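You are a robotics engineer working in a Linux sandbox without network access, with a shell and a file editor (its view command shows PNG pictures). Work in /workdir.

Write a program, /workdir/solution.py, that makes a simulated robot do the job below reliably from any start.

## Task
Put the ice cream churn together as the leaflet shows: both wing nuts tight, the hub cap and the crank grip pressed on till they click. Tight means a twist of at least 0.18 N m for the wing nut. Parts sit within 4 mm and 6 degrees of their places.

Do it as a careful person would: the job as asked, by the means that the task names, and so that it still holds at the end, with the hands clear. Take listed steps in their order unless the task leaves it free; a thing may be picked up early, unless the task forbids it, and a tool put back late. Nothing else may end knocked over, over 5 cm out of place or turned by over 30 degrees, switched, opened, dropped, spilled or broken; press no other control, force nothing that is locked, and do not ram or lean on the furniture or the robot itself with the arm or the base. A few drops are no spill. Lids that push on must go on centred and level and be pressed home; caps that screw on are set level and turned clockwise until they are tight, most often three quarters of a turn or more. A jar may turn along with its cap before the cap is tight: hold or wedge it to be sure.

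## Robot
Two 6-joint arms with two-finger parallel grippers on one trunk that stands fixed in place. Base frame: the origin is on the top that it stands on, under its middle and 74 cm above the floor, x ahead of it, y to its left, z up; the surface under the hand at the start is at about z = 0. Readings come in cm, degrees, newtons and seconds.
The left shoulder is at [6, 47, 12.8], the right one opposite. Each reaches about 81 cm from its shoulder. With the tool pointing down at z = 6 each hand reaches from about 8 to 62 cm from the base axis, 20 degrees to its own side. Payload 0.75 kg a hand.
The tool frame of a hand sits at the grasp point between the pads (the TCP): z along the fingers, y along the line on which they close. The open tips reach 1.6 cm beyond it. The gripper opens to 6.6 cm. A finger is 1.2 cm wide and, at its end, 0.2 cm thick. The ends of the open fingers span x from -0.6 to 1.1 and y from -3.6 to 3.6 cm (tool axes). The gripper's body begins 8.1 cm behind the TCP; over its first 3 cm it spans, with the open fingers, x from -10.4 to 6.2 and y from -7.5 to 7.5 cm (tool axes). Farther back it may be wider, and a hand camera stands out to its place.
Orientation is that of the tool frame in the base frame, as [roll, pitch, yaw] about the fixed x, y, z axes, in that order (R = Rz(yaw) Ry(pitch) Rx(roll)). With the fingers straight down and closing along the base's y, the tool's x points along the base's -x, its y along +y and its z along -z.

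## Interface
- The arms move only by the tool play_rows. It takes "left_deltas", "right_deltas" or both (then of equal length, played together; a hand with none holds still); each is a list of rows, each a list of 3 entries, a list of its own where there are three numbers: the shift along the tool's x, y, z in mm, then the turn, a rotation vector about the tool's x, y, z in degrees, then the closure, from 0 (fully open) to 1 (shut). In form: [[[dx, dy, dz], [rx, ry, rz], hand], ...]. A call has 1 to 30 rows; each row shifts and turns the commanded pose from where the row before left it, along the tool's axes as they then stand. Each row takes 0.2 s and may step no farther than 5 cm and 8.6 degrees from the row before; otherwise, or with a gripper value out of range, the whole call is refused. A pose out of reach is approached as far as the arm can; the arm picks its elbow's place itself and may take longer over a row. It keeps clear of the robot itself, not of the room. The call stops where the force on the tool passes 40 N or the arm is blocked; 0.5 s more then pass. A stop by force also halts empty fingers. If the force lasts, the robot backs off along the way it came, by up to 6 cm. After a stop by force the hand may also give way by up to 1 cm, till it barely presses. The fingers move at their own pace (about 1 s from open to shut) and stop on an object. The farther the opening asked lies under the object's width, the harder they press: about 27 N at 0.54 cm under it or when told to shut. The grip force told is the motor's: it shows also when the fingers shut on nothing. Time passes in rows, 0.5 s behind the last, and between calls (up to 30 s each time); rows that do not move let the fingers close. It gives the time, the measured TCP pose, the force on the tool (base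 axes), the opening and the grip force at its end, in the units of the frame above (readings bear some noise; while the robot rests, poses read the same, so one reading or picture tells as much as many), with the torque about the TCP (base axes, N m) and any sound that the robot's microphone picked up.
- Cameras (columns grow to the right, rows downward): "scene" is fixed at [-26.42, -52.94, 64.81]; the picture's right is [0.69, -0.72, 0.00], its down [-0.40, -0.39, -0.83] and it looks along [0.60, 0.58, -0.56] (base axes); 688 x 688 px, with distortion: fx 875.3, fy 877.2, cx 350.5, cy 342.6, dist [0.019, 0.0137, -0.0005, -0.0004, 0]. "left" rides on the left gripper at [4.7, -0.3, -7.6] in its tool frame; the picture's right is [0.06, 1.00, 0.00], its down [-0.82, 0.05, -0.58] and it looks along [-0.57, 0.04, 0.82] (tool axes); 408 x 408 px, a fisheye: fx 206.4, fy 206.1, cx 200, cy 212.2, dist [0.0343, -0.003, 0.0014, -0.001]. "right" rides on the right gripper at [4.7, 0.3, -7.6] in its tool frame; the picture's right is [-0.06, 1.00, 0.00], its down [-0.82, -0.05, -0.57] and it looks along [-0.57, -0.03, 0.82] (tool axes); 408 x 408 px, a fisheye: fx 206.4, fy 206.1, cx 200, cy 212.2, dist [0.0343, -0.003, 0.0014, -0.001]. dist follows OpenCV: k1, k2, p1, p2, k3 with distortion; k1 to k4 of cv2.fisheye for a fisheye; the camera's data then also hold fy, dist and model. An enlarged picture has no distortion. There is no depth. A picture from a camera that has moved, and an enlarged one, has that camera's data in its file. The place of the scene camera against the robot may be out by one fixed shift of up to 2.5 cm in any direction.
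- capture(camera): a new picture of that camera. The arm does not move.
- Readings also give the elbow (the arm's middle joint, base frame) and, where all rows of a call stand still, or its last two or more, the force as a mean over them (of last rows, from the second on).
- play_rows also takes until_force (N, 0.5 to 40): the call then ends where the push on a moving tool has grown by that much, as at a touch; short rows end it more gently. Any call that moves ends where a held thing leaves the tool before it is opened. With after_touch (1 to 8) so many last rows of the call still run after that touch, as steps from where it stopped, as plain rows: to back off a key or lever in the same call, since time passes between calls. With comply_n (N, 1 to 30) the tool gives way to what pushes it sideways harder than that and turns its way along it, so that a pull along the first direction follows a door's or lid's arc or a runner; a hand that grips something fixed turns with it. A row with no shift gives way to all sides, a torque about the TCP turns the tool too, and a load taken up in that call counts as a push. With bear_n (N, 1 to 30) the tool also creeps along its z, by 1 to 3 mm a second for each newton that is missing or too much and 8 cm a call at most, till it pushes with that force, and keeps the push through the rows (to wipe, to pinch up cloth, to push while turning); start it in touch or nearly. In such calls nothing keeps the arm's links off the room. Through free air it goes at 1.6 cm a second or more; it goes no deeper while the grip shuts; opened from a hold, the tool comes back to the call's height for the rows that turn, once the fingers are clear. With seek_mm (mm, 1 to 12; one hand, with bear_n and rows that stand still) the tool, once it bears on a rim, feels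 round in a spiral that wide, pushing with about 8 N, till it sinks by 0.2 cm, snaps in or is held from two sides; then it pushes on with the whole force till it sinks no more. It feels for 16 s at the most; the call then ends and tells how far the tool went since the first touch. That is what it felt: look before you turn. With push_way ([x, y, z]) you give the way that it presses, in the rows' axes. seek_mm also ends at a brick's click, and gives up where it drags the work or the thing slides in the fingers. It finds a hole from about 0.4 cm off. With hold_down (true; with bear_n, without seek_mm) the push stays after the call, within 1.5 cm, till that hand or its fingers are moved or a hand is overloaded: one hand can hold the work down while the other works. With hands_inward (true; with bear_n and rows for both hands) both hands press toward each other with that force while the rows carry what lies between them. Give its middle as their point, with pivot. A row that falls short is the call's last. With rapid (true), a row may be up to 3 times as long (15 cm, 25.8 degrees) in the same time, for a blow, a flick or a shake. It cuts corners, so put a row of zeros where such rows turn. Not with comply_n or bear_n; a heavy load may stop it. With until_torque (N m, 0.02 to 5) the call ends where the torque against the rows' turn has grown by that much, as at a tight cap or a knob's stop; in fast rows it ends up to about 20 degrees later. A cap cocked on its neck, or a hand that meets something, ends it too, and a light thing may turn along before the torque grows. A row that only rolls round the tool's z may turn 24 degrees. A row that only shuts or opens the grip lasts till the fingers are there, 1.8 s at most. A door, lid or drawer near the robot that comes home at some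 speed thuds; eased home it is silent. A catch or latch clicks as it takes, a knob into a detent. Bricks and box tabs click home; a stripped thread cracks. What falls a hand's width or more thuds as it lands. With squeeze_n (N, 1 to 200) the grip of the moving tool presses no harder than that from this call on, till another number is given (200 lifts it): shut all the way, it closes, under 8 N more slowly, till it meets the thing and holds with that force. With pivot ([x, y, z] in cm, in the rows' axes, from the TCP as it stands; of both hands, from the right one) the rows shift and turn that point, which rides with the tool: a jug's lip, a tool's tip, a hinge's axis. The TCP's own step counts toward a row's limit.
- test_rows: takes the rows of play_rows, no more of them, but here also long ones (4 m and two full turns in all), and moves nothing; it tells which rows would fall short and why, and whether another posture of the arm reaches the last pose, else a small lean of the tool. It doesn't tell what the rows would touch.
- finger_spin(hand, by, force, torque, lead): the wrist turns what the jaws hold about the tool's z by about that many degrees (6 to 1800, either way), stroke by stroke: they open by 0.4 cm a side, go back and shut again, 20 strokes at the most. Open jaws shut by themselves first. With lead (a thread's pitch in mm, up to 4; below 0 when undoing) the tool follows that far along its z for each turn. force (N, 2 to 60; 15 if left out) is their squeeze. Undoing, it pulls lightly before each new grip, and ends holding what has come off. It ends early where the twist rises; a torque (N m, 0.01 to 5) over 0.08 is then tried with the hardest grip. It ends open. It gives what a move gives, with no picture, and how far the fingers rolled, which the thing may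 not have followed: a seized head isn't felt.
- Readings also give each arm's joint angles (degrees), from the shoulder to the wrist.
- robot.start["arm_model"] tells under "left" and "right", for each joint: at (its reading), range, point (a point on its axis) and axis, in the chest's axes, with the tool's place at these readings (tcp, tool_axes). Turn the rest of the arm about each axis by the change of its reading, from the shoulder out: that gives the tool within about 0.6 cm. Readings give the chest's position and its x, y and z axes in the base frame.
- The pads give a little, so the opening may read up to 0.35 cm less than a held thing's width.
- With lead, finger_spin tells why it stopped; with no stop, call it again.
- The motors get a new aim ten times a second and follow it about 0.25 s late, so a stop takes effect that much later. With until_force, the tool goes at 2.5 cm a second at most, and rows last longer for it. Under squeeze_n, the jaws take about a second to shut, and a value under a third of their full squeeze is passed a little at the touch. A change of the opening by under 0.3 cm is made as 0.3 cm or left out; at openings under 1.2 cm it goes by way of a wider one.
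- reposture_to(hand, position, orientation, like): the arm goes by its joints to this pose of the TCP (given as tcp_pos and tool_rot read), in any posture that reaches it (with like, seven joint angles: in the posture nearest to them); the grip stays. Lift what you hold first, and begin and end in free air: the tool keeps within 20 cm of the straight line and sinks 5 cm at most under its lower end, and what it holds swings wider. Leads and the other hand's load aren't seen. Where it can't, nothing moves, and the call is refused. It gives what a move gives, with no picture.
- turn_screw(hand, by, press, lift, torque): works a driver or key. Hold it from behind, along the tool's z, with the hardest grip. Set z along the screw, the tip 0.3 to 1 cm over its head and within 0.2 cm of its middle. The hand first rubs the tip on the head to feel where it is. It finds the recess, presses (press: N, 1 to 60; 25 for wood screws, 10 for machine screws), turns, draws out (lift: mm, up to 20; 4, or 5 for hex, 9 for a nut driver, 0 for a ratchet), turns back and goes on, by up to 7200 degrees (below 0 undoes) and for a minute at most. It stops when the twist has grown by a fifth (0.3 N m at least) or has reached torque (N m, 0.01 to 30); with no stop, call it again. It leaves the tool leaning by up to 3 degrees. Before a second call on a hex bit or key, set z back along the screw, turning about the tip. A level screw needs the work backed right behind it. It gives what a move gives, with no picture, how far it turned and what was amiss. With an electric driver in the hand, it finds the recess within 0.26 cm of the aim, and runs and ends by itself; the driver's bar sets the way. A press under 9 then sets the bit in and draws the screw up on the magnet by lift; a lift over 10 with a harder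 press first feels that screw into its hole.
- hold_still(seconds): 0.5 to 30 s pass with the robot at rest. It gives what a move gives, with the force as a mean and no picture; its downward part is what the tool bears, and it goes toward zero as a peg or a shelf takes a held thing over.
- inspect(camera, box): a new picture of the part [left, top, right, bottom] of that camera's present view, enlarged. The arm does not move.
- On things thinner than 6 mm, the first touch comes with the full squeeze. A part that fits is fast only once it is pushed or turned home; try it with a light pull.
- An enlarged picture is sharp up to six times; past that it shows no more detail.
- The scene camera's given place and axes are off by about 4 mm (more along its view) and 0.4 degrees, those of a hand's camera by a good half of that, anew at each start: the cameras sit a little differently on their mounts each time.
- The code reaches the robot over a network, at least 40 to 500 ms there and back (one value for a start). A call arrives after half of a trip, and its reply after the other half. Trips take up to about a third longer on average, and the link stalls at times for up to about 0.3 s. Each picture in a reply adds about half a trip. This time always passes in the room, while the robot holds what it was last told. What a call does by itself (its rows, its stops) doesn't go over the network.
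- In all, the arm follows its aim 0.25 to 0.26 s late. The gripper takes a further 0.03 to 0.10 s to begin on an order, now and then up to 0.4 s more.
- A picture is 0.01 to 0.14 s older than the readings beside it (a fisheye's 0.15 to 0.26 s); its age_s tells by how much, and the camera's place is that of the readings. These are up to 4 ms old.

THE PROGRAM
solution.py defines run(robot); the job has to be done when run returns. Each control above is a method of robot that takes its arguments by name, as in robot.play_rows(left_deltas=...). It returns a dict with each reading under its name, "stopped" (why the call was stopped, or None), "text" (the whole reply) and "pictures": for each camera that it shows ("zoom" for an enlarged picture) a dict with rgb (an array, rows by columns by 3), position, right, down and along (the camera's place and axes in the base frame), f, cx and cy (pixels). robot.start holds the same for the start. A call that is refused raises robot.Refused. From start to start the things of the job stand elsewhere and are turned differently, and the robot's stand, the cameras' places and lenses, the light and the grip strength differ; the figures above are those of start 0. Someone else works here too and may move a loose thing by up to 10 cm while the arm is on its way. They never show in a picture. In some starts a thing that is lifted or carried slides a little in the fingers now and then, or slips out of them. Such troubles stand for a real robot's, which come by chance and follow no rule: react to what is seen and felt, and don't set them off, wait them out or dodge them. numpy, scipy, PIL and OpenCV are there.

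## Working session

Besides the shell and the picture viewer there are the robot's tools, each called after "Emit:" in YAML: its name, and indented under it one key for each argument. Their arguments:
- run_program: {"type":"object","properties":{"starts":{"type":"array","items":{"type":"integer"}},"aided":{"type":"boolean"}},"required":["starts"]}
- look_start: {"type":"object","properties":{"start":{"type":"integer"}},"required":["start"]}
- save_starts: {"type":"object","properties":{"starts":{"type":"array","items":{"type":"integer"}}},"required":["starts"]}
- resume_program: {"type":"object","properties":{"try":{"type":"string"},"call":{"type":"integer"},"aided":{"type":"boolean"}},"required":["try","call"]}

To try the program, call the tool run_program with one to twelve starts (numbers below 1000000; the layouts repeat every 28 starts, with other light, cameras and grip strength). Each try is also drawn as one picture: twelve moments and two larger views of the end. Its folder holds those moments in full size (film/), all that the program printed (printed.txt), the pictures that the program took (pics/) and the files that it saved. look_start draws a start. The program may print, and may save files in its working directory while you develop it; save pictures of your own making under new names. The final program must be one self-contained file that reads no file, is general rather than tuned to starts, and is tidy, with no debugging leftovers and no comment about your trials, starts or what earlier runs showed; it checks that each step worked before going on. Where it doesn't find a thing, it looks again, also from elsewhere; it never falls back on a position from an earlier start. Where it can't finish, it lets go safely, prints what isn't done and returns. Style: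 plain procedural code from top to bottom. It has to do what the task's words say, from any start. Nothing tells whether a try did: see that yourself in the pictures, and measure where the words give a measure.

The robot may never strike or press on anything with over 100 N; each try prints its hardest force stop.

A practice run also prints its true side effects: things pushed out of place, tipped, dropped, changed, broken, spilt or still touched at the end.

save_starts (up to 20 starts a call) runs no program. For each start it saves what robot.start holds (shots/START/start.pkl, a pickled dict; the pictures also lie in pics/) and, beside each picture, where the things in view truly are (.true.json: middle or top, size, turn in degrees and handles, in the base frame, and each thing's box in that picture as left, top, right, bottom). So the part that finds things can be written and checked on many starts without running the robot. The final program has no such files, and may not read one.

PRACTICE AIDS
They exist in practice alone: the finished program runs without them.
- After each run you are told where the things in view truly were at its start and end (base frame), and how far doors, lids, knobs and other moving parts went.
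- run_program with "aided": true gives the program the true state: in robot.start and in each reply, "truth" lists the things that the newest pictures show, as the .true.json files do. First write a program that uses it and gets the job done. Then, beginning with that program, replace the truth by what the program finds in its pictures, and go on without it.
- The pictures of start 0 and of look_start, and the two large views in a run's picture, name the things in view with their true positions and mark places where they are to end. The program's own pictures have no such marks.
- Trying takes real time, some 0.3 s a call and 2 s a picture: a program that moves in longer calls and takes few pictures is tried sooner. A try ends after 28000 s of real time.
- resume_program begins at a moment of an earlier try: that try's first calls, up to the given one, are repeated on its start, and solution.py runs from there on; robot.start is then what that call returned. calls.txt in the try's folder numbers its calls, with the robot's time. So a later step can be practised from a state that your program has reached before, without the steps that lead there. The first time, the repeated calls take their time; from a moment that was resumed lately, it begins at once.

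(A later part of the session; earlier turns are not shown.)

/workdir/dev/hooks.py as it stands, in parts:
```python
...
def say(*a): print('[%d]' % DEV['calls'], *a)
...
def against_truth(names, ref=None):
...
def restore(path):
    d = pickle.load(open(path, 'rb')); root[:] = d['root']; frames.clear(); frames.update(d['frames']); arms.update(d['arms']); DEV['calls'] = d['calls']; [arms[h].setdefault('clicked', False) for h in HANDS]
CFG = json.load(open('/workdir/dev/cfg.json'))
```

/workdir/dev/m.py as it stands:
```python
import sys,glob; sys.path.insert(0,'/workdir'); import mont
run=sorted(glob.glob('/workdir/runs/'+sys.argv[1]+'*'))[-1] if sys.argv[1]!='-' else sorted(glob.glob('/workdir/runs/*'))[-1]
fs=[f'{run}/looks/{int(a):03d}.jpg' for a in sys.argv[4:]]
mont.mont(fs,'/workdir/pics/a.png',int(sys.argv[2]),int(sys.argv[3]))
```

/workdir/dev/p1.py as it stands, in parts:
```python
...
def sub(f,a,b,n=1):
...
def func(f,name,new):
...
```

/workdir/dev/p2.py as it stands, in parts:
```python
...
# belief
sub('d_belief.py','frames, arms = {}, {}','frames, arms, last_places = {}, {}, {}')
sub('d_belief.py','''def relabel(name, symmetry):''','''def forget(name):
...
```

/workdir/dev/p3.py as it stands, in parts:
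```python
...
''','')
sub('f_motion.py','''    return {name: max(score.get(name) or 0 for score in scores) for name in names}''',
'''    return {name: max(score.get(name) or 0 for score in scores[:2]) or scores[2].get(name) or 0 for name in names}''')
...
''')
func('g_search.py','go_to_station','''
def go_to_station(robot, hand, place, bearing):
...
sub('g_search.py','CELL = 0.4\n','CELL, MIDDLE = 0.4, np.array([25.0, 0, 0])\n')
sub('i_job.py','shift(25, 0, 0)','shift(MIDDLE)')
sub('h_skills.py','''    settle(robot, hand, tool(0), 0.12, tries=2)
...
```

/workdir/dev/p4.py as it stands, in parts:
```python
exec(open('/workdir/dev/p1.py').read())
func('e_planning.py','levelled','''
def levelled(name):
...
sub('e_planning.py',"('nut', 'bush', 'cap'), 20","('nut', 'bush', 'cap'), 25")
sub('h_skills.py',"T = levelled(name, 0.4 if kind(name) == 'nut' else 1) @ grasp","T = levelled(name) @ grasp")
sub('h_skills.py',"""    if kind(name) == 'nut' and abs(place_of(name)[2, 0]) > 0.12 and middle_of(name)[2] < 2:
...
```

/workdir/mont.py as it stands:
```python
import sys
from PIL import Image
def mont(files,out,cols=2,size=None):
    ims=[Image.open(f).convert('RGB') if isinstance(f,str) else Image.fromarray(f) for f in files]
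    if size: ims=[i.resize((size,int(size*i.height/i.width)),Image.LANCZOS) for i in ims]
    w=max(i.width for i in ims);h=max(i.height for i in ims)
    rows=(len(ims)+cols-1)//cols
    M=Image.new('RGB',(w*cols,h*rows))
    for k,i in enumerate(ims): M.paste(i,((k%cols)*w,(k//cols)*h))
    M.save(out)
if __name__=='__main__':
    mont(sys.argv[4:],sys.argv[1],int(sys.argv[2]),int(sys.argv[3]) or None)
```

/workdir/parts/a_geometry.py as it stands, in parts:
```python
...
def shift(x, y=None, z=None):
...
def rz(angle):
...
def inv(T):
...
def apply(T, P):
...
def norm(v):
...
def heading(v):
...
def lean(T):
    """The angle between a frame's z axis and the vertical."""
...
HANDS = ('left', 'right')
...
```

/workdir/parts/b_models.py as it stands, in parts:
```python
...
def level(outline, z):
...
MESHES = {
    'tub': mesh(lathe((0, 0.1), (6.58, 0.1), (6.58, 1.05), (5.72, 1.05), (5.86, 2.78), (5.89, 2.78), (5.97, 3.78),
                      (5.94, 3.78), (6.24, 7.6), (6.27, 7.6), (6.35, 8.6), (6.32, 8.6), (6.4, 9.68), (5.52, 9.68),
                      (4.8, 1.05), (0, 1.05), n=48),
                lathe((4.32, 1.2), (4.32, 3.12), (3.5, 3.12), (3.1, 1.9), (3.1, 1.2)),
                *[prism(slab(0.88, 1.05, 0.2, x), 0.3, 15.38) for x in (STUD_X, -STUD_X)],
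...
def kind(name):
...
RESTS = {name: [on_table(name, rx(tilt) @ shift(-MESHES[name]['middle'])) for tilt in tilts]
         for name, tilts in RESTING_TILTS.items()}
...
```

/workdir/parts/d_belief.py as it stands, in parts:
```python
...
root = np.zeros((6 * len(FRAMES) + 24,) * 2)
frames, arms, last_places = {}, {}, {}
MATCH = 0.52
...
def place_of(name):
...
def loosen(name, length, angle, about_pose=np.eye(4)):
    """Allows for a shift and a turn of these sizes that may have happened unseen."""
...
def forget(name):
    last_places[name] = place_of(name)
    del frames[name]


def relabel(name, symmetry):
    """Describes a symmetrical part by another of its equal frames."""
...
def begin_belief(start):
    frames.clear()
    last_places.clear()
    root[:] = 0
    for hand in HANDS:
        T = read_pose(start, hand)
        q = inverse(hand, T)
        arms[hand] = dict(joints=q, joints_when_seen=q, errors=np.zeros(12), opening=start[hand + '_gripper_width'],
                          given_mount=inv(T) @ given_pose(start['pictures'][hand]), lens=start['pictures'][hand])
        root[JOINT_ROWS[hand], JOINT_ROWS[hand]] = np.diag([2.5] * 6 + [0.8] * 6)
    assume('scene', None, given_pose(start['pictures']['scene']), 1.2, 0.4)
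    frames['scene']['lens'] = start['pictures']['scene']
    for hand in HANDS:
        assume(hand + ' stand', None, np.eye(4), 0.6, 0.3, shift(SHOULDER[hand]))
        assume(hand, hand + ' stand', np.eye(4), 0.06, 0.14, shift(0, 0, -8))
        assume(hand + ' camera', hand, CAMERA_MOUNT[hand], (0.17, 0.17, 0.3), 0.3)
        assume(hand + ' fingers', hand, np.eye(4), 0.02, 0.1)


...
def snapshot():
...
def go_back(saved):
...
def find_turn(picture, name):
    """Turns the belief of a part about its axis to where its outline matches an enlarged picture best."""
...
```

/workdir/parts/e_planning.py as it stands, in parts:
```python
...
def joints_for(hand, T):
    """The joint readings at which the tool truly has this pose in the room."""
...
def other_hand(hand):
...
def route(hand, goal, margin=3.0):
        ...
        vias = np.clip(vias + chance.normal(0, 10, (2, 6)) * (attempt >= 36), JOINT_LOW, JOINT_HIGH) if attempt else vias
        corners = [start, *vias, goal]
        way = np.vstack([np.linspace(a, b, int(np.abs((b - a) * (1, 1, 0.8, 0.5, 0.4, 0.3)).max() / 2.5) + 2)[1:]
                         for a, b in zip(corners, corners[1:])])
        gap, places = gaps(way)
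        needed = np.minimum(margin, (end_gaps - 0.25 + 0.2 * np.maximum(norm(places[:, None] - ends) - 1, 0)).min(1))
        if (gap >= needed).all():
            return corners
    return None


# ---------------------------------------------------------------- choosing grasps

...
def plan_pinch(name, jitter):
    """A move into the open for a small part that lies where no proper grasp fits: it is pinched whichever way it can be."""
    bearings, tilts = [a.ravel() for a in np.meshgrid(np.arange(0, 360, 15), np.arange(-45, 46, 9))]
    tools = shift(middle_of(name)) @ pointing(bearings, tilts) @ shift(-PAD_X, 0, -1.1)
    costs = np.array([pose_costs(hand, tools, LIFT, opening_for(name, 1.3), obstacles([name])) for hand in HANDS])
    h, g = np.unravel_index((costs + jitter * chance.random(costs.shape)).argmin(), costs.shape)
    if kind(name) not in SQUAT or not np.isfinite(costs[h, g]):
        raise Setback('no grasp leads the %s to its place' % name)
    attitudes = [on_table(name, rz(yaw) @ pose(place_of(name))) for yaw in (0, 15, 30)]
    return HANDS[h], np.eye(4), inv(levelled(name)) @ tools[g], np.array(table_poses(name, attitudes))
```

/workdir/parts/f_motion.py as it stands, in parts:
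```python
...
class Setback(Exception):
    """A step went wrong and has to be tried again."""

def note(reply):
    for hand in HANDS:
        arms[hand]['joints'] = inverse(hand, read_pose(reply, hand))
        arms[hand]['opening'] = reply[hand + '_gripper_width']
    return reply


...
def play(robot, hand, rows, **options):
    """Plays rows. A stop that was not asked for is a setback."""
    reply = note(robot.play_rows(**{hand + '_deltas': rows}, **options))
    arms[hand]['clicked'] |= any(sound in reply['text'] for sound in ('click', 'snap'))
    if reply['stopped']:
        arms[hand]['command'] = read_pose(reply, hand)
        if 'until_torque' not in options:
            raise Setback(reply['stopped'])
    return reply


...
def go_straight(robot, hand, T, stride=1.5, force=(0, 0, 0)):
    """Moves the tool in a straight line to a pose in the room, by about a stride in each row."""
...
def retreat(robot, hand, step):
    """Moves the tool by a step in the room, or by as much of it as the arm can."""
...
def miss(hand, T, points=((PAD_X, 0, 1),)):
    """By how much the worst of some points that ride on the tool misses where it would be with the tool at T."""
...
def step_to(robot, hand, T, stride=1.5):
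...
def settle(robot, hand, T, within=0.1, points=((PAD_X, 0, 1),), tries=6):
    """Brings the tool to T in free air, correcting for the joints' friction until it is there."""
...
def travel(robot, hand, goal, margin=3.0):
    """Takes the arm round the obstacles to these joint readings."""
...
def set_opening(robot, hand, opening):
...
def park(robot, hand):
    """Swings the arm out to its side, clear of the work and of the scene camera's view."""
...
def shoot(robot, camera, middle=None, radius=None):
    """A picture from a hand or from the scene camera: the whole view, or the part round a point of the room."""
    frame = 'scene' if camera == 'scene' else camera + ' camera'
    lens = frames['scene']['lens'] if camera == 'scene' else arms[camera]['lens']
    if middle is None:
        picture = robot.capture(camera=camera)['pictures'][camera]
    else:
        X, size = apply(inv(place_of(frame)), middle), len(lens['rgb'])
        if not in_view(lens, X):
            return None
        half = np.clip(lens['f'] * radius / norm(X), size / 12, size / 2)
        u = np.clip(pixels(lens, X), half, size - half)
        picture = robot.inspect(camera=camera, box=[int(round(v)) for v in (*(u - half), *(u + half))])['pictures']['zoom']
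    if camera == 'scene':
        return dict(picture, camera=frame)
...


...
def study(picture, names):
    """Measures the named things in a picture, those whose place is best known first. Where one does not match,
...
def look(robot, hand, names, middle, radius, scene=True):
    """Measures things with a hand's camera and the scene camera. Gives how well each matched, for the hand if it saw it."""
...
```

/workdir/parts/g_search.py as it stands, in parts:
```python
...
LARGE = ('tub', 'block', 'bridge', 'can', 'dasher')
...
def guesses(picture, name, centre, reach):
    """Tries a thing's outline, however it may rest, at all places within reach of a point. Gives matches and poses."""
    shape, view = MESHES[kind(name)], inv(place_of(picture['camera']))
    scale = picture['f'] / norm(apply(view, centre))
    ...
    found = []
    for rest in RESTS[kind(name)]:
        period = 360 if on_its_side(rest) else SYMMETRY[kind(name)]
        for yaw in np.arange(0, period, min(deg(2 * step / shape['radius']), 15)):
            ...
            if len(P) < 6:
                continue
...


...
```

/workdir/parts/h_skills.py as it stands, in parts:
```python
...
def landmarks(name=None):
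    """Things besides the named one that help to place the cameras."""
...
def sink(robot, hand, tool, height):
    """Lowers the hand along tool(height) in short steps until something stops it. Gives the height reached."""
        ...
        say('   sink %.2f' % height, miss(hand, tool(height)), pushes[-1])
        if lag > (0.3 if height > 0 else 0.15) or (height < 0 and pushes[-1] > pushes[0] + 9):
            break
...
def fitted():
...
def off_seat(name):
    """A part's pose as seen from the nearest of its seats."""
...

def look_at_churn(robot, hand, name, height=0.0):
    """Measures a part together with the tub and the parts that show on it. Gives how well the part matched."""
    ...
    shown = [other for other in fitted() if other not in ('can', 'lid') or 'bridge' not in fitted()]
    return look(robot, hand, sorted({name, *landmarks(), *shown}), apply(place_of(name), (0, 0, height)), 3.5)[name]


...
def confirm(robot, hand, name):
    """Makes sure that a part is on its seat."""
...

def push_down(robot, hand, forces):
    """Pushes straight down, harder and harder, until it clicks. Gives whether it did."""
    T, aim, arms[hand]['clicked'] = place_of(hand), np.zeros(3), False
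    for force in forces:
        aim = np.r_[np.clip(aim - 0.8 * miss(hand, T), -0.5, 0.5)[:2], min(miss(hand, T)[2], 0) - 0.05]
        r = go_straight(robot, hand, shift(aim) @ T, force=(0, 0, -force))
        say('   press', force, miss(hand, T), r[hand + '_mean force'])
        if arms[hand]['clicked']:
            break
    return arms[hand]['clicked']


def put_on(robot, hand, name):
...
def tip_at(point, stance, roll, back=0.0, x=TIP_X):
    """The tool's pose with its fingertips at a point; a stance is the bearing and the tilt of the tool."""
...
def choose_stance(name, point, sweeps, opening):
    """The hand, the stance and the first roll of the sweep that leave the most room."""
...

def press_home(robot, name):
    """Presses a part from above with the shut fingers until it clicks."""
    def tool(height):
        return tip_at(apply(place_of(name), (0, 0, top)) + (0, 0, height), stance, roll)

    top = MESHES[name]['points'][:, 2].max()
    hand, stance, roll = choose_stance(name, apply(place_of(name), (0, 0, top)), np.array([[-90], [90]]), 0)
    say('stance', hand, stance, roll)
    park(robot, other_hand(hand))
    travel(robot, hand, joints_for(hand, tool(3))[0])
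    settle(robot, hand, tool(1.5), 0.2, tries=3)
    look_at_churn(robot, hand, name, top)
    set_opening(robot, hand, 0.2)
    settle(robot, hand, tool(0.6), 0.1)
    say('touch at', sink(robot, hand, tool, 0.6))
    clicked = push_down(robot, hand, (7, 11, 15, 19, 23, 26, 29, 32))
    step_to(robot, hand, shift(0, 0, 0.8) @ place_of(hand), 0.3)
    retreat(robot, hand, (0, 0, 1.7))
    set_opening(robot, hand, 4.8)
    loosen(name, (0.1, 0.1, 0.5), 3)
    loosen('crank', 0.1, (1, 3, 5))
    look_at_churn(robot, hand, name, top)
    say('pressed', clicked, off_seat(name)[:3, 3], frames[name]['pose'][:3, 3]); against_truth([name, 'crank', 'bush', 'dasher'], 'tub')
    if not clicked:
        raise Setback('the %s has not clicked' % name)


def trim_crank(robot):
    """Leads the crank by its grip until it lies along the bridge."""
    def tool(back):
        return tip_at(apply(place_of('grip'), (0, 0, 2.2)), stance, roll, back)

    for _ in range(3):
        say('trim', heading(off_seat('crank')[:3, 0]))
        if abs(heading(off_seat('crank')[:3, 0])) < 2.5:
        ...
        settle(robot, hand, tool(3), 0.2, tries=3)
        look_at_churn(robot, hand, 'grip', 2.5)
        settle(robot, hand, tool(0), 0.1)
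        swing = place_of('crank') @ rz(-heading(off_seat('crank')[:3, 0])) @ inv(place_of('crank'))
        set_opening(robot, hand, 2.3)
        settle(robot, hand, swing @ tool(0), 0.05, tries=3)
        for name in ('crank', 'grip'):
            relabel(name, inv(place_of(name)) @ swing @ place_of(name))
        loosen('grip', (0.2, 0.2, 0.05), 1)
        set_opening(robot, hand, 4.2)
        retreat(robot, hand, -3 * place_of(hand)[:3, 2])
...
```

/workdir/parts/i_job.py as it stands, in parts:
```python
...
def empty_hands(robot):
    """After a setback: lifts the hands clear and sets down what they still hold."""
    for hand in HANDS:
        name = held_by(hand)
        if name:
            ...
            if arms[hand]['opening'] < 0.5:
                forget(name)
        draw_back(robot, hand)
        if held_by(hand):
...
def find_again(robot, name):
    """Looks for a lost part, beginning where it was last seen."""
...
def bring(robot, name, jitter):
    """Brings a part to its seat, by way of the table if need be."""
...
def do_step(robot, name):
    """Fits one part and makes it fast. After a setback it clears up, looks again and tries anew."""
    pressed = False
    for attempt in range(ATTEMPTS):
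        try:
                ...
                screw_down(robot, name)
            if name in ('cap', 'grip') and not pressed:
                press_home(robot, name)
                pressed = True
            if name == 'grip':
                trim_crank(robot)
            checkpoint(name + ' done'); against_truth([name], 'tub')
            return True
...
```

```bash
cd /workdir; ls runs/036_start63/pics | head -60 | tr '\n' ' '; grep -E "pic " runs/036_start63/log.txt | sed -n 1,45p | cut -c1-80; grep -A1 "recognise scene \[31.99" runs/036_start64/log.txt; grep -A1 -E "recognise left camera \[17.93" runs/036_start64/log.txt; cat parts/c_edges.py
```

```text
000_left.json 000_left.png 000_right.json 000_right.png 000_scene.json 000_scene.png 001_zoom.json 001_zoom.png 005_scene.json 005_scene.png 009_left.json 009_left.png 010_left.json 010_left.png 014_left.json 014_left.png 015_left.json 015_left.png 022_right.json 022_right.png 023_right.json 023_right.png 027_right.json 027_right.png 028_right.json 028_right.png 032_scene.json 032_scene.png 033_zoom.json 033_zoom.png 034_zoom.json 034_zoom.png 035_zoom.json 035_zoom.png 036_zoom.json 036_zoom.png 038_zoom.json 038_zoom.png 039_zoom.json 039_zoom.png 040_zoom.json 040_zoom.png 041_zoom.json 041_zoom.png 043_zoom.json 043_zoom.png 044_zoom.json 044_zoom.png 045_zoom.json 045_zoom.png 046_zoom.json 046_zoom.png 052_right.json 052_right.png 056_right.json 056_right.png 057_zoom.json 057_zoom.png 064_left.json 064_left.png [1]   pic 1
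[1]   pic 2 left camera f206 left fingers 0.78
[1]   pic 3 right camera f206 right fingers 0.80
[7]   pic 4 left camera f206 tub 0.78
[8]   pic 5 left camera f206 tub 0.77
[11]   pic 6 left camera f206 tub 0.77
[12]   pic 7 left camera f206 tub 0.78
[17]   pic 8 right camera f206 tub 0.66
[18]   pic 9 right camera f206 tub 0.67
[21]   pic 10 right camera f206 tub 0.67
[22]   pic 11 right camera f206 tub 0.67
[25]   pic 12 scene f871 tub 0.77
[26]   pic 13
[27]   pic 14
[28]   pic 15
[29]   pic 16
[30]   pic 17
[31]   pic 18
[32]   pic 19
[33]   pic 20
[34]   pic 21
[35]   pic 22
[36]   pic 23
[37]   pic 24
[41]   pic 25 right camera f206 tub 0.71 bridge 0.66
[44]   pic 26 right camera f206 tub 0.66 bridge 0.54 block 0.77 crank 0.59
[45]   pic 27
[50]   pic 28 left camera f206 tub 0.77 block 0.73 bridge 0.75 crank 0.72
[51]   pic 29
[54]   pic 30 left camera f206 block 0.81 bridge 0.80 crank 0.75
[59]   pic 31 right camera f206 tub 0.69 bridge 0.57
[62]   pic 32 right camera f206 bridge 0.76
[66]   pic 33 left camera f206 tub 0.75 bridge 0.76 block 0.78
[67]   pic 34
[70]   pic 35 left camera f206 tub 0.71 block 0.81 bridge 0.79 crank 0.79
[74]   pic 36 right camera f206 bridge 0.73
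[75]   pic 37
[78]   pic 38 right camera f206 bridge 0.64
[79]   pic 39
[83]   pic 40 left camera f206 tub 0.57 block 0.78 crank 0.71
[84]   pic 41
[25]   recognise scene [31.99 63.35  2.93] can 0.73
[25]   pic 14
[130]   recognise left camera [17.93 30.54  5.49] can 0.65
[130]   pic 74


# ---------------------------------------------------------------- fitting a mesh to a picture

TONES = np.array([[1 / 3, 1 / 3, 1 / 3], [1.5, -1.5, 0], [0.6, 0.6, -1.2]], np.float32).T


def given_pose(picture):
    U, _, V = np.linalg.svd(np.array([picture['right'], picture['down'], picture['along']]).T)
    return pose(U @ V, picture['position'])


def pixels(picture, X):
    """Where points, given in the camera's frame, show in its picture."""
    d = picture.get('dist')
    if picture.get('model') == 'fisheye':
        r = norm(X[..., :2]) + 1e-12
        t = np.arctan2(r, X[..., 2])
        s = t * np.polyval([d[3], d[2], d[1], d[0], 1], t * t) / r
        x, y = X[..., 0] * s, X[..., 1] * s
    else:
        depth = np.maximum(X[..., 2], 1e-3)
        x, y = X[..., 0] / depth, X[..., 1] / depth
        if d is not None:
            r2 = np.minimum(x * x + y * y, 2)
            k = np.polyval([d[4], d[1], d[0], 1], r2)
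            x, y = (x * k + 2 * d[2] * x * y + d[3] * (r2 + 2 * x * x), y * k + d[2] * (r2 + 2 * y * y) + 2 * d[3] * x * y)
    return np.stack([picture['f'] * x + picture['cx'], picture.get('fy', picture['f']) * y + picture['cy']], -1)


def in_view(picture, X, border=3):
    u = pixels(picture, X)
    inside = ((u > border) & (u < len(picture['rgb']) - 1 - border)).all(-1)
    return inside & (X[..., 2] > 0.45 * norm(X))


def pixel_rates(picture, X):
    """How the points' pixels move with a twist in the camera's frame (points x 2 x 6)."""
    rates = np.stack([(pixels(picture, X + e) - pixels(picture, X - e)) / 2e-3 for e in np.eye(3) * 1e-3], -1)
    return np.concatenate([rates, np.cross(X[:, None], rates)], -1)


def behind_mesh(X, shape, T):
    """Which points does the mesh hide? The points and its pose are in the camera's frame."""
    hidden = np.zeros(len(X), bool)
    if not behind_balls(X, np.r_[apply(T, shape['middle']), shape['radius']][None]).any():
        return hidden
    f = np.flatnonzero(shape['hides'] & (shape['normals'] @ inv(T)[:3, 3] > shape['offsets']))
    quads = apply(T, shape['points'])[shape['faces'][f]]
    u = (X[:, :2] / np.maximum(X[:, 2:], 1e-3)).astype(np.float32)
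    w = (quads[..., :2] / np.maximum(quads[..., 2:], 1e-3)).astype(np.float32)
    low, high = w.min(1), w.max(1)
    near = (low <= u.max(0)).all(1) & (high >= u.min(0)).all(1) & (quads[..., 2].max(1) > 0)
    quads, low, high, f = quads[near], low[near], high[near], f[near]
    i, j = np.nonzero((u[:, :1] >= low[:, 0]) & (u[:, :1] <= high[:, 0]) & (u[:, 1:] >= low[:, 1]) & (u[:, 1:] <= high[:, 1]))
    inside = (np.einsum('nkc,nc->nk', np.cross(quads, np.roll(quads, -1, 1))[j], X[i]) <= 0).all(1)
    depth = ((X[i] - quads[j, 0]) * (shape['normals'][f[j]] @ T[:3, :3].T)).sum(1)
    hidden[i[inside & (depth < -0.004)]] = True
    return hidden


def behind_balls(X, balls):
    along = np.clip(unit(X) @ balls[:, :3].T, 0, norm(X)[:, None])
    return (norm(unit(X)[:, None] * along[..., None] - balls[:, :3]) < balls[:, 3]).any(1)


def outline(picture, shape, T, meshes=(), balls=np.zeros((0, 4)), most=250):
    """Points on the edges that the camera sees of a mesh, and the edges' directions, in the mesh's frame."""
    E = shape['edges']
    front = shape['normals'] @ inv(T)[:3, 3] > shape['offsets']
    E = E[(front[E[:, 2]] != front[E[:, 3]]) | (shape['sharp'] & front[E[:, 2]])]
    A, B = shape['points'][E[:, 0]], shape['points'][E[:, 1]]
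    XA, XB = apply(T, A), apply(T, B)
    length = np.minimum(norm(pixels(picture, XA) - pixels(picture, XB)), 1500) * (np.minimum(XA, XB)[:, 2] > 0.5) + 1e-6
    total = np.cumsum(length)
    t = np.arange(1.5, total[-1], max(3, total[-1] / (5 * most)))
    i = np.searchsorted(total, t)
    P, D = B[i] + (A - B)[i] * ((total[i] - t) / length[i])[:, None], unit(B - A)[i]
    X = apply(T, P + 0.004 * unit(shape['normals'][E[i, 2]] + shape['normals'][E[i, 3]]))
    keep = np.flatnonzero(in_view(picture, X))
    keep = keep[~behind_balls(X[keep], balls)]
    for other, place in [(shape, T), *meshes]:
        keep = keep[~behind_mesh(X[keep], other, place)]
    if len(keep) > most:
        keep = keep[np.linspace(0, len(keep) - 1, most).astype(int)]
    return P[keep], D[keep]


def edge_pixels(picture, T, P, D):
    """The pixels of edge points and the edges' normals there."""
    u = pixels(picture, apply(T, P))
    return u, unit(pixels(picture, apply(T, P + 0.01 * D)) - u)[:, ::-1] * [1, -1]


def smooth(picture):
    if 'smooth' not in picture:
        picture['smooth'] = cv2.GaussianBlur(picture['rgb'].astype(np.float32), (0, 0), 0.75) + 14
    return picture['smooth']


def tone_steps(picture, u, n, reach):
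    """The four sharpest steps of tone along each normal: their offsets and strengths."""
    s = np.arange(-reach - 3, reach + 3.1, 0.5)
    sideways = n[:, None, None, ::-1] * [-1, 1] * np.linspace(-3, 3, 5)[:, None, None]
    grid = (u[:, None, None] + n[:, None, None] * s[:, None] + sideways).astype(np.float32).reshape(len(u), -1, 2)
    rows = cv2.remap(smooth(picture), grid, None, cv2.INTER_LINEAR, borderMode=cv2.BORDER_REPLICATE)
    rows = rows.reshape(len(u), 5, len(s), 3).mean(1)
    mean = cv2.GaussianBlur((rows[:, 3:] + rows[:, :-3]) / 2, (31, 1), 5, borderType=cv2.BORDER_REPLICATE)
    step = norm((rows[:, 3:] - rows[:, :-3]) / mean @ TONES)
    shading = np.minimum(cv2.blur(step, (21, 1), borderType=cv2.BORDER_REPLICATE), 0.04)[:, 1:-1]
    before, here, after = step[:, :-2], step[:, 1:-1], step[:, 2:]
    strength = np.maximum(here - shading - 0.006, 0) * ((here > before) & (here >= after))
    offset = s[1:-4] + 0.75 + 0.25 * (before - after) / np.minimum(before + after - 2 * here, -1e-9) * (strength > 0)
    best = np.argsort(-strength, 1)[:, :4]
    return np.take_along_axis(offset, best, 1), np.take_along_axis(strength / (strength + 0.04), best, 1)


def edge_maps(picture, shrink):
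    """For twelve directions of the normal, how strong an edge lies at each pixel of the shrunk picture."""
    if ('edges', shrink) not in picture:
        tones = np.log(smooth(picture)) @ TONES
        tones[..., 1:] = cv2.GaussianBlur(np.ascontiguousarray(tones[..., 1:]), (0, 0), 0.6)
        tones = cv2.resize(tones, None, fx=1 / shrink, fy=1 / shrink, interpolation=cv2.INTER_AREA)
        gx, gy = cv2.Sobel(tones, -1, 1, 0, scale=0.25), cv2.Sobel(tones, -1, 0, 1, scale=0.25)
        xx, yy, xy = (gx * gx).sum(2), (gy * gy).sum(2), (gx * gy).sum(2)
        step, angle = np.sqrt(xx + yy), np.arctan2(2 * xy, xx - yy)
        step = np.maximum(step - np.minimum(cv2.blur(step, (9, 9)), 0.05) - 0.008, 0)
        maps = [step / (step + 0.04) * np.maximum(np.cos(angle - k * np.pi / 6), 0) ** 3 for k in range(12)]
        picture['edges', shrink] = np.stack([cv2.GaussianBlur(cv2.dilate(m, np.ones((3, 3))), (0, 0), 0.8) for m in maps])
    return picture['edges', shrink]


def slide(picture, u, n, steps, shrink):
    """How well the edge points match for each shift of up to so many steps of the shrunk picture."""
    maps = edge_maps(picture, shrink)
    if picture.get(('padded', shrink), (-1,))[0] < steps:
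        picture['padded', shrink] = steps, np.pad(maps, ((0, 0), (steps, steps), (steps, steps)), constant_values=0.15)
    pad, padded = picture['padded', shrink]
    corners = np.clip(np.round((u + 0.5) / shrink - 0.5).astype(int), 0, maps.shape[1] - 1) + pad - steps
    score = np.zeros((2 * steps + 1, 2 * steps + 1), np.float32)
    for (x, y), k in zip(corners, np.round(heading(n) / 15).astype(int) % 12):
        score += padded[k, y:y + 2 * steps + 1, x:x + 2 * steps + 1]
    return score / len(u)


def rough_fit(picture, T, A, P, D):
    """Searches the poses twist(A y) T on a grid, for y of unit spread. Gives the best y and its grain in pixels."""
    u, n = edge_pixels(picture, T, P, D)
    rates = pixel_rates(picture, apply(T, P)) @ A
    gain = np.linalg.pinv(rates.mean(0), 1e-3)
    bending = np.einsum('nc,nck->nk', n, rates - rates @ gain @ rates.mean(0))
    _, sizes, modes = np.linalg.svd(bending / np.sqrt(len(P)), full_matrices=False)
    reach = 3 * np.linalg.norm(rates.mean(0), 2)
    if reach < 4 and sizes[0] < 1.5:
        return np.zeros(6), 1
    shrink = int(np.clip(min(max(reach / 20, sizes[0] / 2), np.ptp(u, axis=0).max() / 28), 1, 6))
    steps = int(min(reach / shrink + 2, 70))
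    shifts = np.stack(np.meshgrid(*[np.arange(-steps, steps + 1) * shrink] * 2), -1) @ gain.T
    counts = np.minimum((1.1 * sizes[:3] / shrink + 0.4).astype(int), (4, 2, 1))
    axes = [np.arange(-k, k + 1) * 2.4 / (k + 0.5) for k in counts]
    best = -np.inf, None
    for y in np.stack(np.meshgrid(*axes), -1).reshape(-1, 3) @ modes[:3]:
        if norm(y) < 3:
            score = slide(picture, *edge_pixels(picture, twist(A @ y) @ T, P, D), steps, shrink)
            score = score - 0.008 * ((shifts + y) ** 2).sum(-1)
            if score.max() > best[0]:
                best = score.max(), y + shifts.reshape(-1, 6)[score.argmax()]
    return best[1], shrink


def fine_fit(picture, shape, T, A, blockers, y, grain):
    """Draws the edges onto the picture's. Gives y, its information and the share of edges met."""
    widths = [w for w in (7, 5, 3.5, 2.5) if w < 1.5 * grain + 1.2] + [1.8, 1.3, 1.0, 0.8]
    for k, width in enumerate(widths):
        if k % 2 == 0 or width < 1:
            P, D = outline(picture, shape, twist(A @ y) @ T, *blockers)
            if len(P) < 12:
                return y, np.eye(6), None
            u, n = edge_pixels(picture, twist(A @ y) @ T, P, D)
            offsets, strengths = tone_steps(picture, u, n, int(2.5 * width) + 1)
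        for _ in range(3):
            X = apply(twist(A @ y) @ T, P)
            gaps = offsets - ((pixels(picture, X) - u) * n).sum(1)[:, None]
            pulls = strengths ** 2 * np.exp(-0.5 * (gaps / width) ** 2)
            gap, met = (pulls * gaps).sum(1) / (pulls.sum(1) + 1e-12), pulls.sum(1) / (pulls.sum(1) + 0.15)
            J = np.einsum('nc,nck->nk', n, pixel_rates(picture, X)) @ A
            weighted = J.T * met / (3 + width ** 2)
            information = np.eye(6) + weighted @ J
            y = y + np.linalg.solve(information, weighted @ gap - y)
    return y, information, float(met.mean())
```

```bash
cd /workdir; python - <<'E'
import mont
a='runs/036_start63/';b='runs/036_start64/'
import glob
p=sorted(glob.glob(b+'pics/*_scene.png'))
print(p[:3])
mont.mont([a+'pics/032_scene.png',a+'looks/041.jpg',a+'looks/030.jpg',p[2],b+'looks/014.jpg',b+'looks/074.jpg'],'pics/a.png',3,500)
E
```

```text
['runs/036_start64/pics/000_scene.png', 'runs/036_start64/pics/006_scene.png', 'runs/036_start64/pics/031_scene.png']
```

View /workdir/pics/a.png

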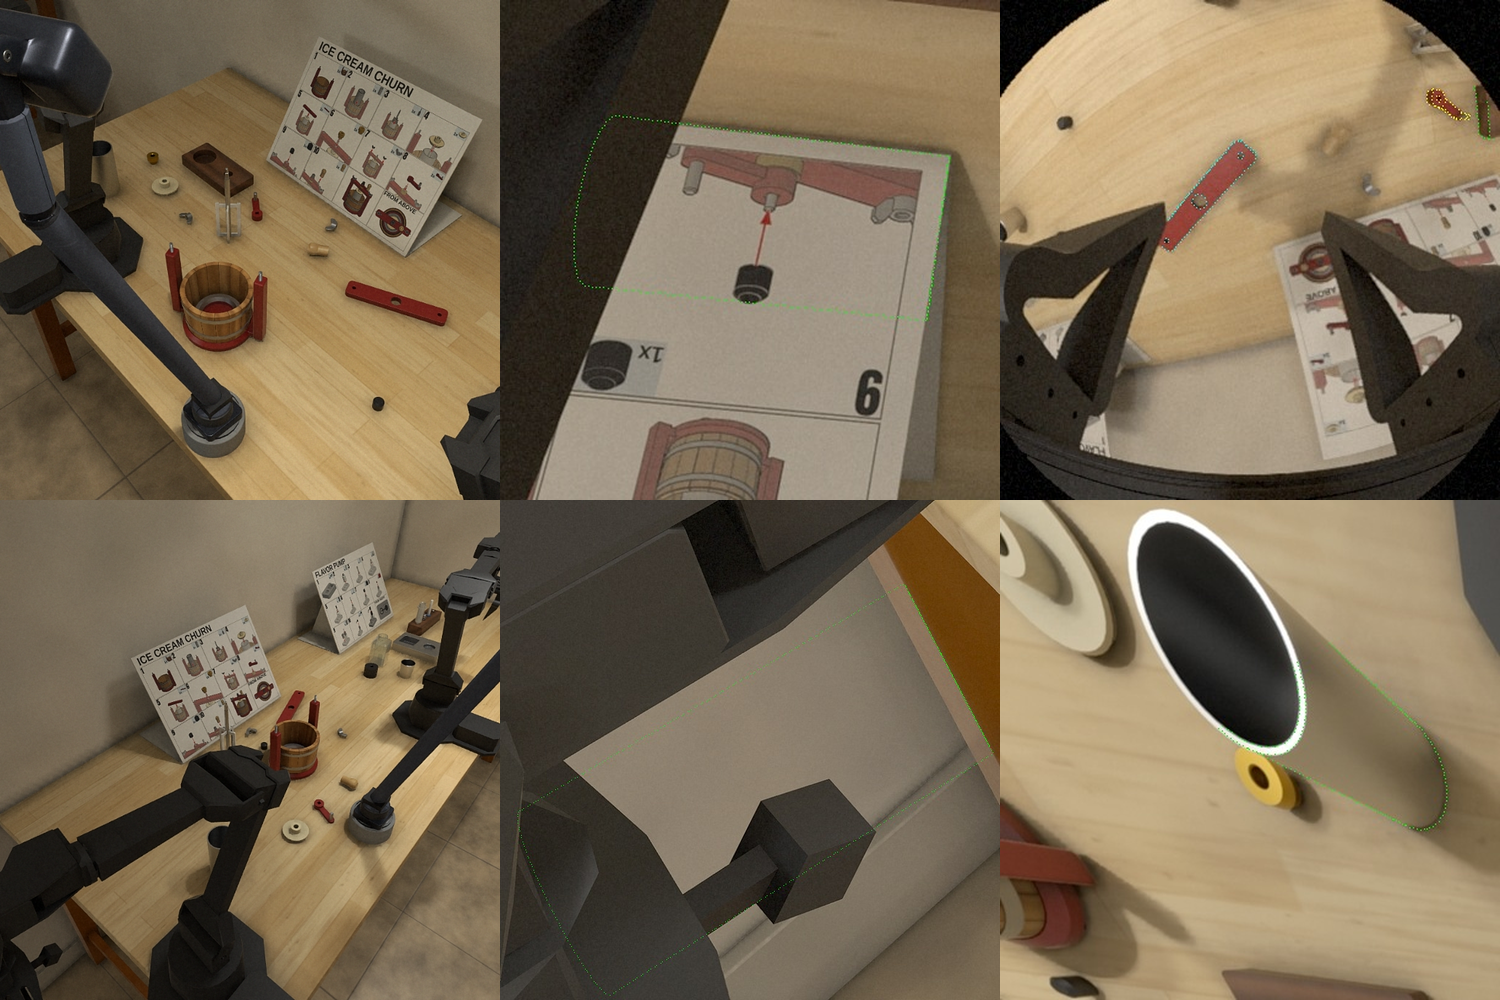

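```bash
cd /workdir; cat dev/lib.py | head -60; python dev/m.py 036_start63 3 500 28 33 35; ls runs/036_start63/pics | tail -32 | tr '\n' ' '
```

```text
import glob
exec(''.join(open(f).read() for f in sorted(glob.glob('/workdir/parts/*.py')))+open('/workdir/dev/hooks.py').read())
sys.path.insert(0,'/workdir'); import mont
def load_start(s):
    st=pickle.load(open(f'/workdir/shots/{s}/start.pkl','rb')); th=[]
    for c in ('scene','left','right'):
        for t in json.load(open(f'/workdir/shots/{s}/pics/000_{c}.true.json'))['things']:
            if not any(t['centre']==u['centre'] for u in th): th.append(t)
    return st,th
056_right.json 056_right.png 057_zoom.json 057_zoom.png 064_left.json 064_left.png 065_zoom.json 065_zoom.png 069_left.json 069_left.png 076_right.json 076_right.png 079_right.json 079_right.png 084_left.json 084_left.png 085_zoom.json 085_zoom.png 089_left.json 089_left.png 094_right.json 094_right.png 095_zoom.json 095_zoom.png 099_right.json 099_right.png 100_zoom.json 100_zoom.png 105_left.json 105_left.png 106_zoom.json 106_zoom.png 
```

View /workdir/pics/a.png

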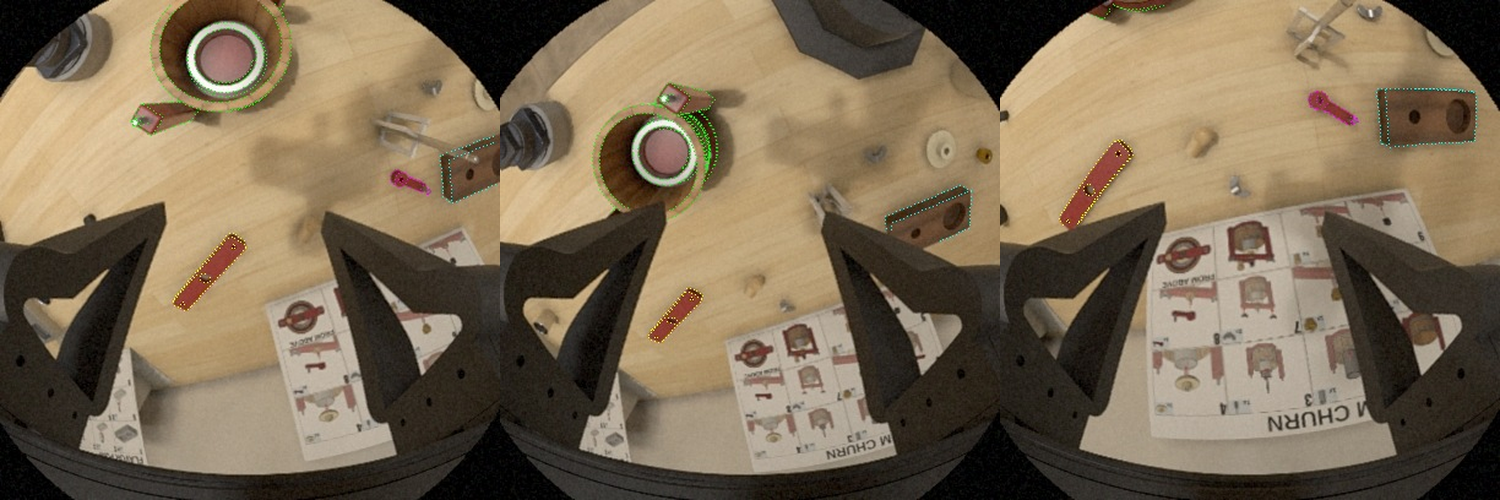

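```bash
cd /workdir; cp -r parts parts_bak_036; cat > /tmp/p.py <<'E'
import sys; sys.path.insert(0,'/workdir/dev')
from p1 import *
# --- search
sub('g_search.py',"""    for rest in RESTS[kind(name)]:
        period""","""    toppled = name in last_places and norm((last_places[name][:3, 3] - centre)[:2]) < 20
    for rest in RESTS[kind(name)][:1 if name in LARGE and not toppled else None]:
        period""")
sub('g_search.py','''"""Tries a thing's outline, however it may rest, at all places within reach of a point. Gives matches and poses."""''',
'''"""Tries a thing's outline, however it may rest, at all places within reach of a point. Gives matches and poses.
    A large thing is sought on its side only near where it was lost."""''')
sub('g_search.py',"""        return None
    saved = snapshot()""","""        return None
    if picture['camera'] == 'scene' and sum(sort == kind(name) and norm(place - T[:3, 3]) < 3 for sort, place in mistakes) > 1:
        return None
    saved = snapshot()""")
sub('d_belief.py',"frames, arms, last_places = {}, {}, {}","frames, arms, last_places, mistakes = {}, {}, {}, []")
sub('d_belief.py',"""    last_places[name] = place_of(name)
""","""    last_places[name] = place_of(name)
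    mistakes.append((kind(name), last_places[name][:3, 3]))
""")
sub('d_belief.py',"""    frames.clear()
    last_places.clear()
    root[:] = 0""","""    for record in (frames, last_places, mistakes):
        record.clear()
    root[:] = 0""")
sub('e_planning.py',"""        raise Setback('no grasp leads""","""        forget(name)
        raise Setback('no grasp leads""")
# --- sounds
sub('f_motion.py','''def note(reply):
    for hand in HANDS:''','''# The sounds heard lately, and the push fits that are known to be home.
heard, latched = set(), set()


def listen(reply):
    """Notes the sounds in a reply. A pop is the hub cap, levered off by the crank."""
    sounds = reply['text'].partition('heard:')[2].split('\\n')[0]
    if 'snap' in sounds or 'click' in sounds:
        heard.add('click')
    if 'pop' in sounds:
        latched.discard('cap')
    return reply


def note(reply):
    listen(reply)
    for hand in HANDS:''')
sub('f_motion.py',"""    arms[hand]['clicked'] |= any(sound in reply['text'] for sound in ('click', 'snap'))
""","")
sub('f_motion.py',"""    for hand in HANDS:
        arms[hand].update(lag=np.zeros((2, 6)), closure=0.0, clicked=False)""","""    latched.clear()
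    for hand in HANDS:
        arms[hand].update(lag=np.zeros((2, 6)), closure=0.0)""")
sub('f_motion.py',"robot.capture(camera=camera)['pictures']","listen(robot.capture(camera=camera))['pictures']")
sub('f_motion.py',"""        picture = robot.inspect(camera=camera, box=[int(round(v)) for v in (*(u - half), *(u + half))])['pictures']['zoom']""",
"""        box = [int(round(v)) for v in (*(u - half), *(u + half))]
        picture = listen(robot.inspect(camera=camera, box=box))['pictures']['zoom']""")
func('h_skills.py','push_down','''
def push_down(robot, hand, forces):
    """Pushes straight down, harder and harder, until it clicks."""
    T, aim, push = place_of(hand), np.zeros(3), 0
    for force in forces:
        if 'click' in heard or push > 31:
            return
        aim = np.r_[np.clip(aim - 0.5 * miss(hand, T), -0.5, 0.5)[:2], min(miss(hand, T)[2], 0) - 0.05]
        r = go_straight(robot, hand, shift(aim) @ T, force=(0, 0, -force))
        push = r[hand + '_mean force'][2]
        say('   press', force, miss(hand, T), r[hand + '_mean force'])
''')
sub('h_skills.py',"""        if lag > (0.3 if height > 0 else 0.15) or""","""        if lag > (0.3 if height > 0 else 0.15) or""")
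func('h_skills.py','press_home','''
def press_home(robot, name):
    """Presses a part from above with the shut fingers until it clicks."""
    def tool(height):
        return tip_at(apply(place_of(name), (0, 0, top)) + (0, 0, height), stance, roll)

    top = MESHES[name]['points'][:, 2].max()
    hand, stance, roll = choose_stance(name, apply(place_of(name), (0, 0, top)), np.array([[-90], [90]]), 0)
    say('stance', hand, stance, roll)
    park(robot, other_hand(hand))
    set_opening(robot, hand, 4.8)
    travel(robot, hand, joints_for(hand, tool(3))[0])
    settle(robot, hand, tool(1.8), 0.2, tries=3)
    confirm(robot, hand, name)
    set_opening(robot, hand, 0.2)
    settle(robot, hand, tool(0.6), 0.1)
    say('touch at', sink(robot, hand, tool, 0.6))
    push_down(robot, hand, range(6, 33, 2))
    if 'click' in heard:
        latched.add(name)
    step_to(robot, hand, shift(0, 0, 1.0) @ place_of(hand), 0.3)
    retreat(robot, hand, (0, 0, 1.7))
    set_opening(robot, hand, 4.8)
    heard.clear()
    for other in {name, 'crank', 'grip'} & set(fitted()):
        loosen(other, (0.15, 0.15, 0.4), 3)
    confirm(robot, hand, name)
    say('pressed', latched, off_seat(name)[:3, 3], frames[name]['pose'][:3, 3], lean(off_seat('crank'))); against_truth([name, 'crank', 'bush', 'dasher'], 'tub')
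    if name == 'cap' and 'grip' in latched and lean(off_seat('crank')) < 4.5:
        # A cap that was levered off may have sprung back by itself: it then bears the whole push and holds the crank level.
        latched.add(name)
    if name not in latched:
        raise Setback('the %s has not clicked' % name)
''')
sub('h_skills.py',"""    return look(robot, hand, sorted({name, *landmarks(), *shown}), apply(place_of(name), (0, 0, height)), 3.5)[name]
""","""    scores = look(robot, hand, sorted({name, *landmarks(), *shown}), apply(place_of(name), (0, 0, height)), 3.5)
    if 'crank' in fitted() and scores['crank'] < MATCH:
        follow_crank(shoot(robot, hand, place_of('crank')[:3, 3], 8))
    return scores[name]
""")
sub('h_skills.py','''def look_at_churn(''','''def carry_grip(crank_was):
    """Lets the belief of the grip follow that of the crank."""
    if 'grip' in fitted():
        relabel('grip', inv(place_of('grip')) @ place_of('crank') @ inv(crank_was) @ place_of('grip'))
        loosen('grip', (0.2, 0.2, 0.1), 2)


def follow_crank(picture):
    """Finds the crank anew if it has swung round."""
    saved, was = snapshot(), place_of('crank')
    find_turn(picture, 'crank')
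    loosen('crank', 0.05, (3, 3, 5))
    if (study(picture, ['crank']).get('crank') or 0) < MATCH + 0.05:
        return go_back(saved)
    say('  crank followed', heading(off_seat('crank')[:3, 0]))
    carry_grip(was)


def look_at_churn(''')
sub('h_skills.py',"""    for _ in range(3):
        say('trim'""","""    for _ in range(8):
        say('trim'""")
sub('h_skills.py',"""        look_at_churn(robot, hand, 'grip', 2.5)
        settle(robot, hand, tool(0), 0.1)
        swing = place_of('crank') @ rz(-heading(off_seat('crank')[:3, 0])) @ inv(place_of('crank'))
        set_opening(robot, hand, 2.3)
        settle(robot, hand, swing @ tool(0), 0.05, tries=3)
        for name in ('crank', 'grip'):
            relabel(name, inv(place_of(name)) @ swing @ place_of(name))
        loosen('grip', (0.2, 0.2, 0.05), 1)
""","""        confirm(robot, hand, 'grip')
        settle(robot, hand, tool(0), 0.1)
        set_opening(robot, hand, 2.3)
        was = place_of('crank')
        relabel('crank', rz(np.clip(-heading(off_seat('crank')[:3, 0]), -22, 22)))
        carry_grip(was)
        settle(robot, hand, tool(0), 0.05, tries=3)
""")
sub('i_job.py',"""    pressed = False
""","""    heard.clear()
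""")
sub('i_job.py',"""            if name in ('cap', 'grip') and not pressed:
                press_home(robot, name)
                pressed = True
            if name == 'grip':
                trim_crank(robot)
""","""            if name in ('cap', 'grip') and name not in latched:
                press_home(robot, name)
            if name == 'grip':
                if 'cap' not in frames:
                    find_again(robot, 'cap')
                if 'cap' not in fitted():
                    bring(robot, 'cap', attempt / 2)
                if 'cap' not in latched:
                    press_home(robot, 'cap')
                trim_crank(robot)
""")
s=open('/workdir/dev/hooks.py').read()
s=s.replace("[arms[h].setdefault('clicked', False) for h in HANDS]","latched.update(CFG.get('latched', []))")
open('/workdir/dev/hooks.py','w').write(s)
E
python /tmp/p.py; grep -h "checkpoint grip on" runs/036_start56/log.txt runs/036_start62/log.txt; python build.py xr resume=/workdir/runs/036_start56/ck_grip_on.pkl part=grip 'latched=["cap"]'; head -3 runs/036_start56/calls.txt; wc -l runs/036_start56/calls.txt
```

```text
[881] == checkpoint grip on sim 1190 s, real 1333 s
[981] == checkpoint grip on sim 1422 s, real 1550 s
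built xr 2168 lines
1 1.8 s inspect
2 9.2 s play_rows
3 15.4 s play_rows
907 runs/036_start56/calls.txt
```

Emit:
resume_program:
  try: "036_start56"
  call: 881
  aided: true

```text
start 56: the program ran to its end; ended at 1514 s after 300 calls; force stops 0; side effects: none; picture: runs/037_start56/film.png
truly, at the start (base frame, cm): churn tub middle [18.2, 3.6, 8.8], turned -101.0 degrees; freezer can middle [18.9, 22.7, 5.8], turned 106.0 degrees; dasher middle [21.3, 32.6, 9.0], turned 75.0 degrees; can lid middle [32.7, 47.0, 1.2], turned 127.0 degrees; churn bridge middle [30.9, -17.5, 0.6], turned -90.0 degrees; brass bush middle [42.4, -5.4, 1.1], turned 62.0 degrees; churn crank middle [34.3, 7.0, 1.4], turned -81.0 degrees; wing nut middle [10.4, -13.3, 0.8], turned 101.0 degrees; wing nut middle [29.9, -31.1, 0.8], turned -150.0 degrees; hub cap middle [46.0, -20.8, 0.9], turned 79.0 degrees; crank grip middle [30.8, -3.4, 1.2], turned 109.0 degrees; dasher block middle [36.8, 29.5, 1.2], turned -90.0 degrees; ice cream churn leaflet middle [56.8, 7.0, 13.3], turned -93.0 degrees; pump collar middle [32.8, -49.0, 1.7], turned -90.0 degrees
truly, at the end (base frame, cm): churn tub middle [17.9, 3.4, 8.8], turned -104.0 degrees; freezer can middle [17.9, 3.3, 7.6], turned 78.0 degrees; dasher middle [17.9, 3.4, 11.2], turned 76.0 degrees; can lid middle [17.9, 3.4, 13.9], turned 38.0 degrees; churn bridge middle [17.9, 3.4, 16.2], turned -104.0 degrees; brass bush middle [17.9, 3.4, 16.8], turned 76.0 degrees; churn crank middle [8.2, 2.3, 1.2], turned -86.0 degrees; wing nut middle [15.9, -4.5, 17.8], turned 151.0 degrees; wing nut middle [20.0, 11.4, 17.8], turned 166.0 degrees; hub cap middle [15.9, -12.7, 0.9], turned 157.0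 degrees; crank grip middle [9.8, -0.2, 1.2], turned -89.0 degrees; pump stand middle [27.3, -75.0, 1.5], turned -90.0 degrees; dosing cup middle [23.3, -56.0, 2.6], turned -90.0 degrees; square pump jar middle [34.8, -58.0, 5.3], turned -84.0 degrees; pump barrel middle [34.8, -89.0, 6.1], turned -90.0 degrees; pump collar middle [32.8, -49.0, 1.7], turned -90.0 degrees
Setback with the grip: the grip is not on its seat.
Setback with the grip: the grip is not on its seat.
Setback with the grip: the grip is not to be seen on its seat.
Setback with the grip: no grasp leads the grip to its place.
Setback with the grip: no grasp leads the grip to its place.
Setback with the grip: no grasp leads the grip to its place.
Setback with the grip: no grasp leads the grip to its place.
Setback with the grip: no grasp leads the grip to its place.
```

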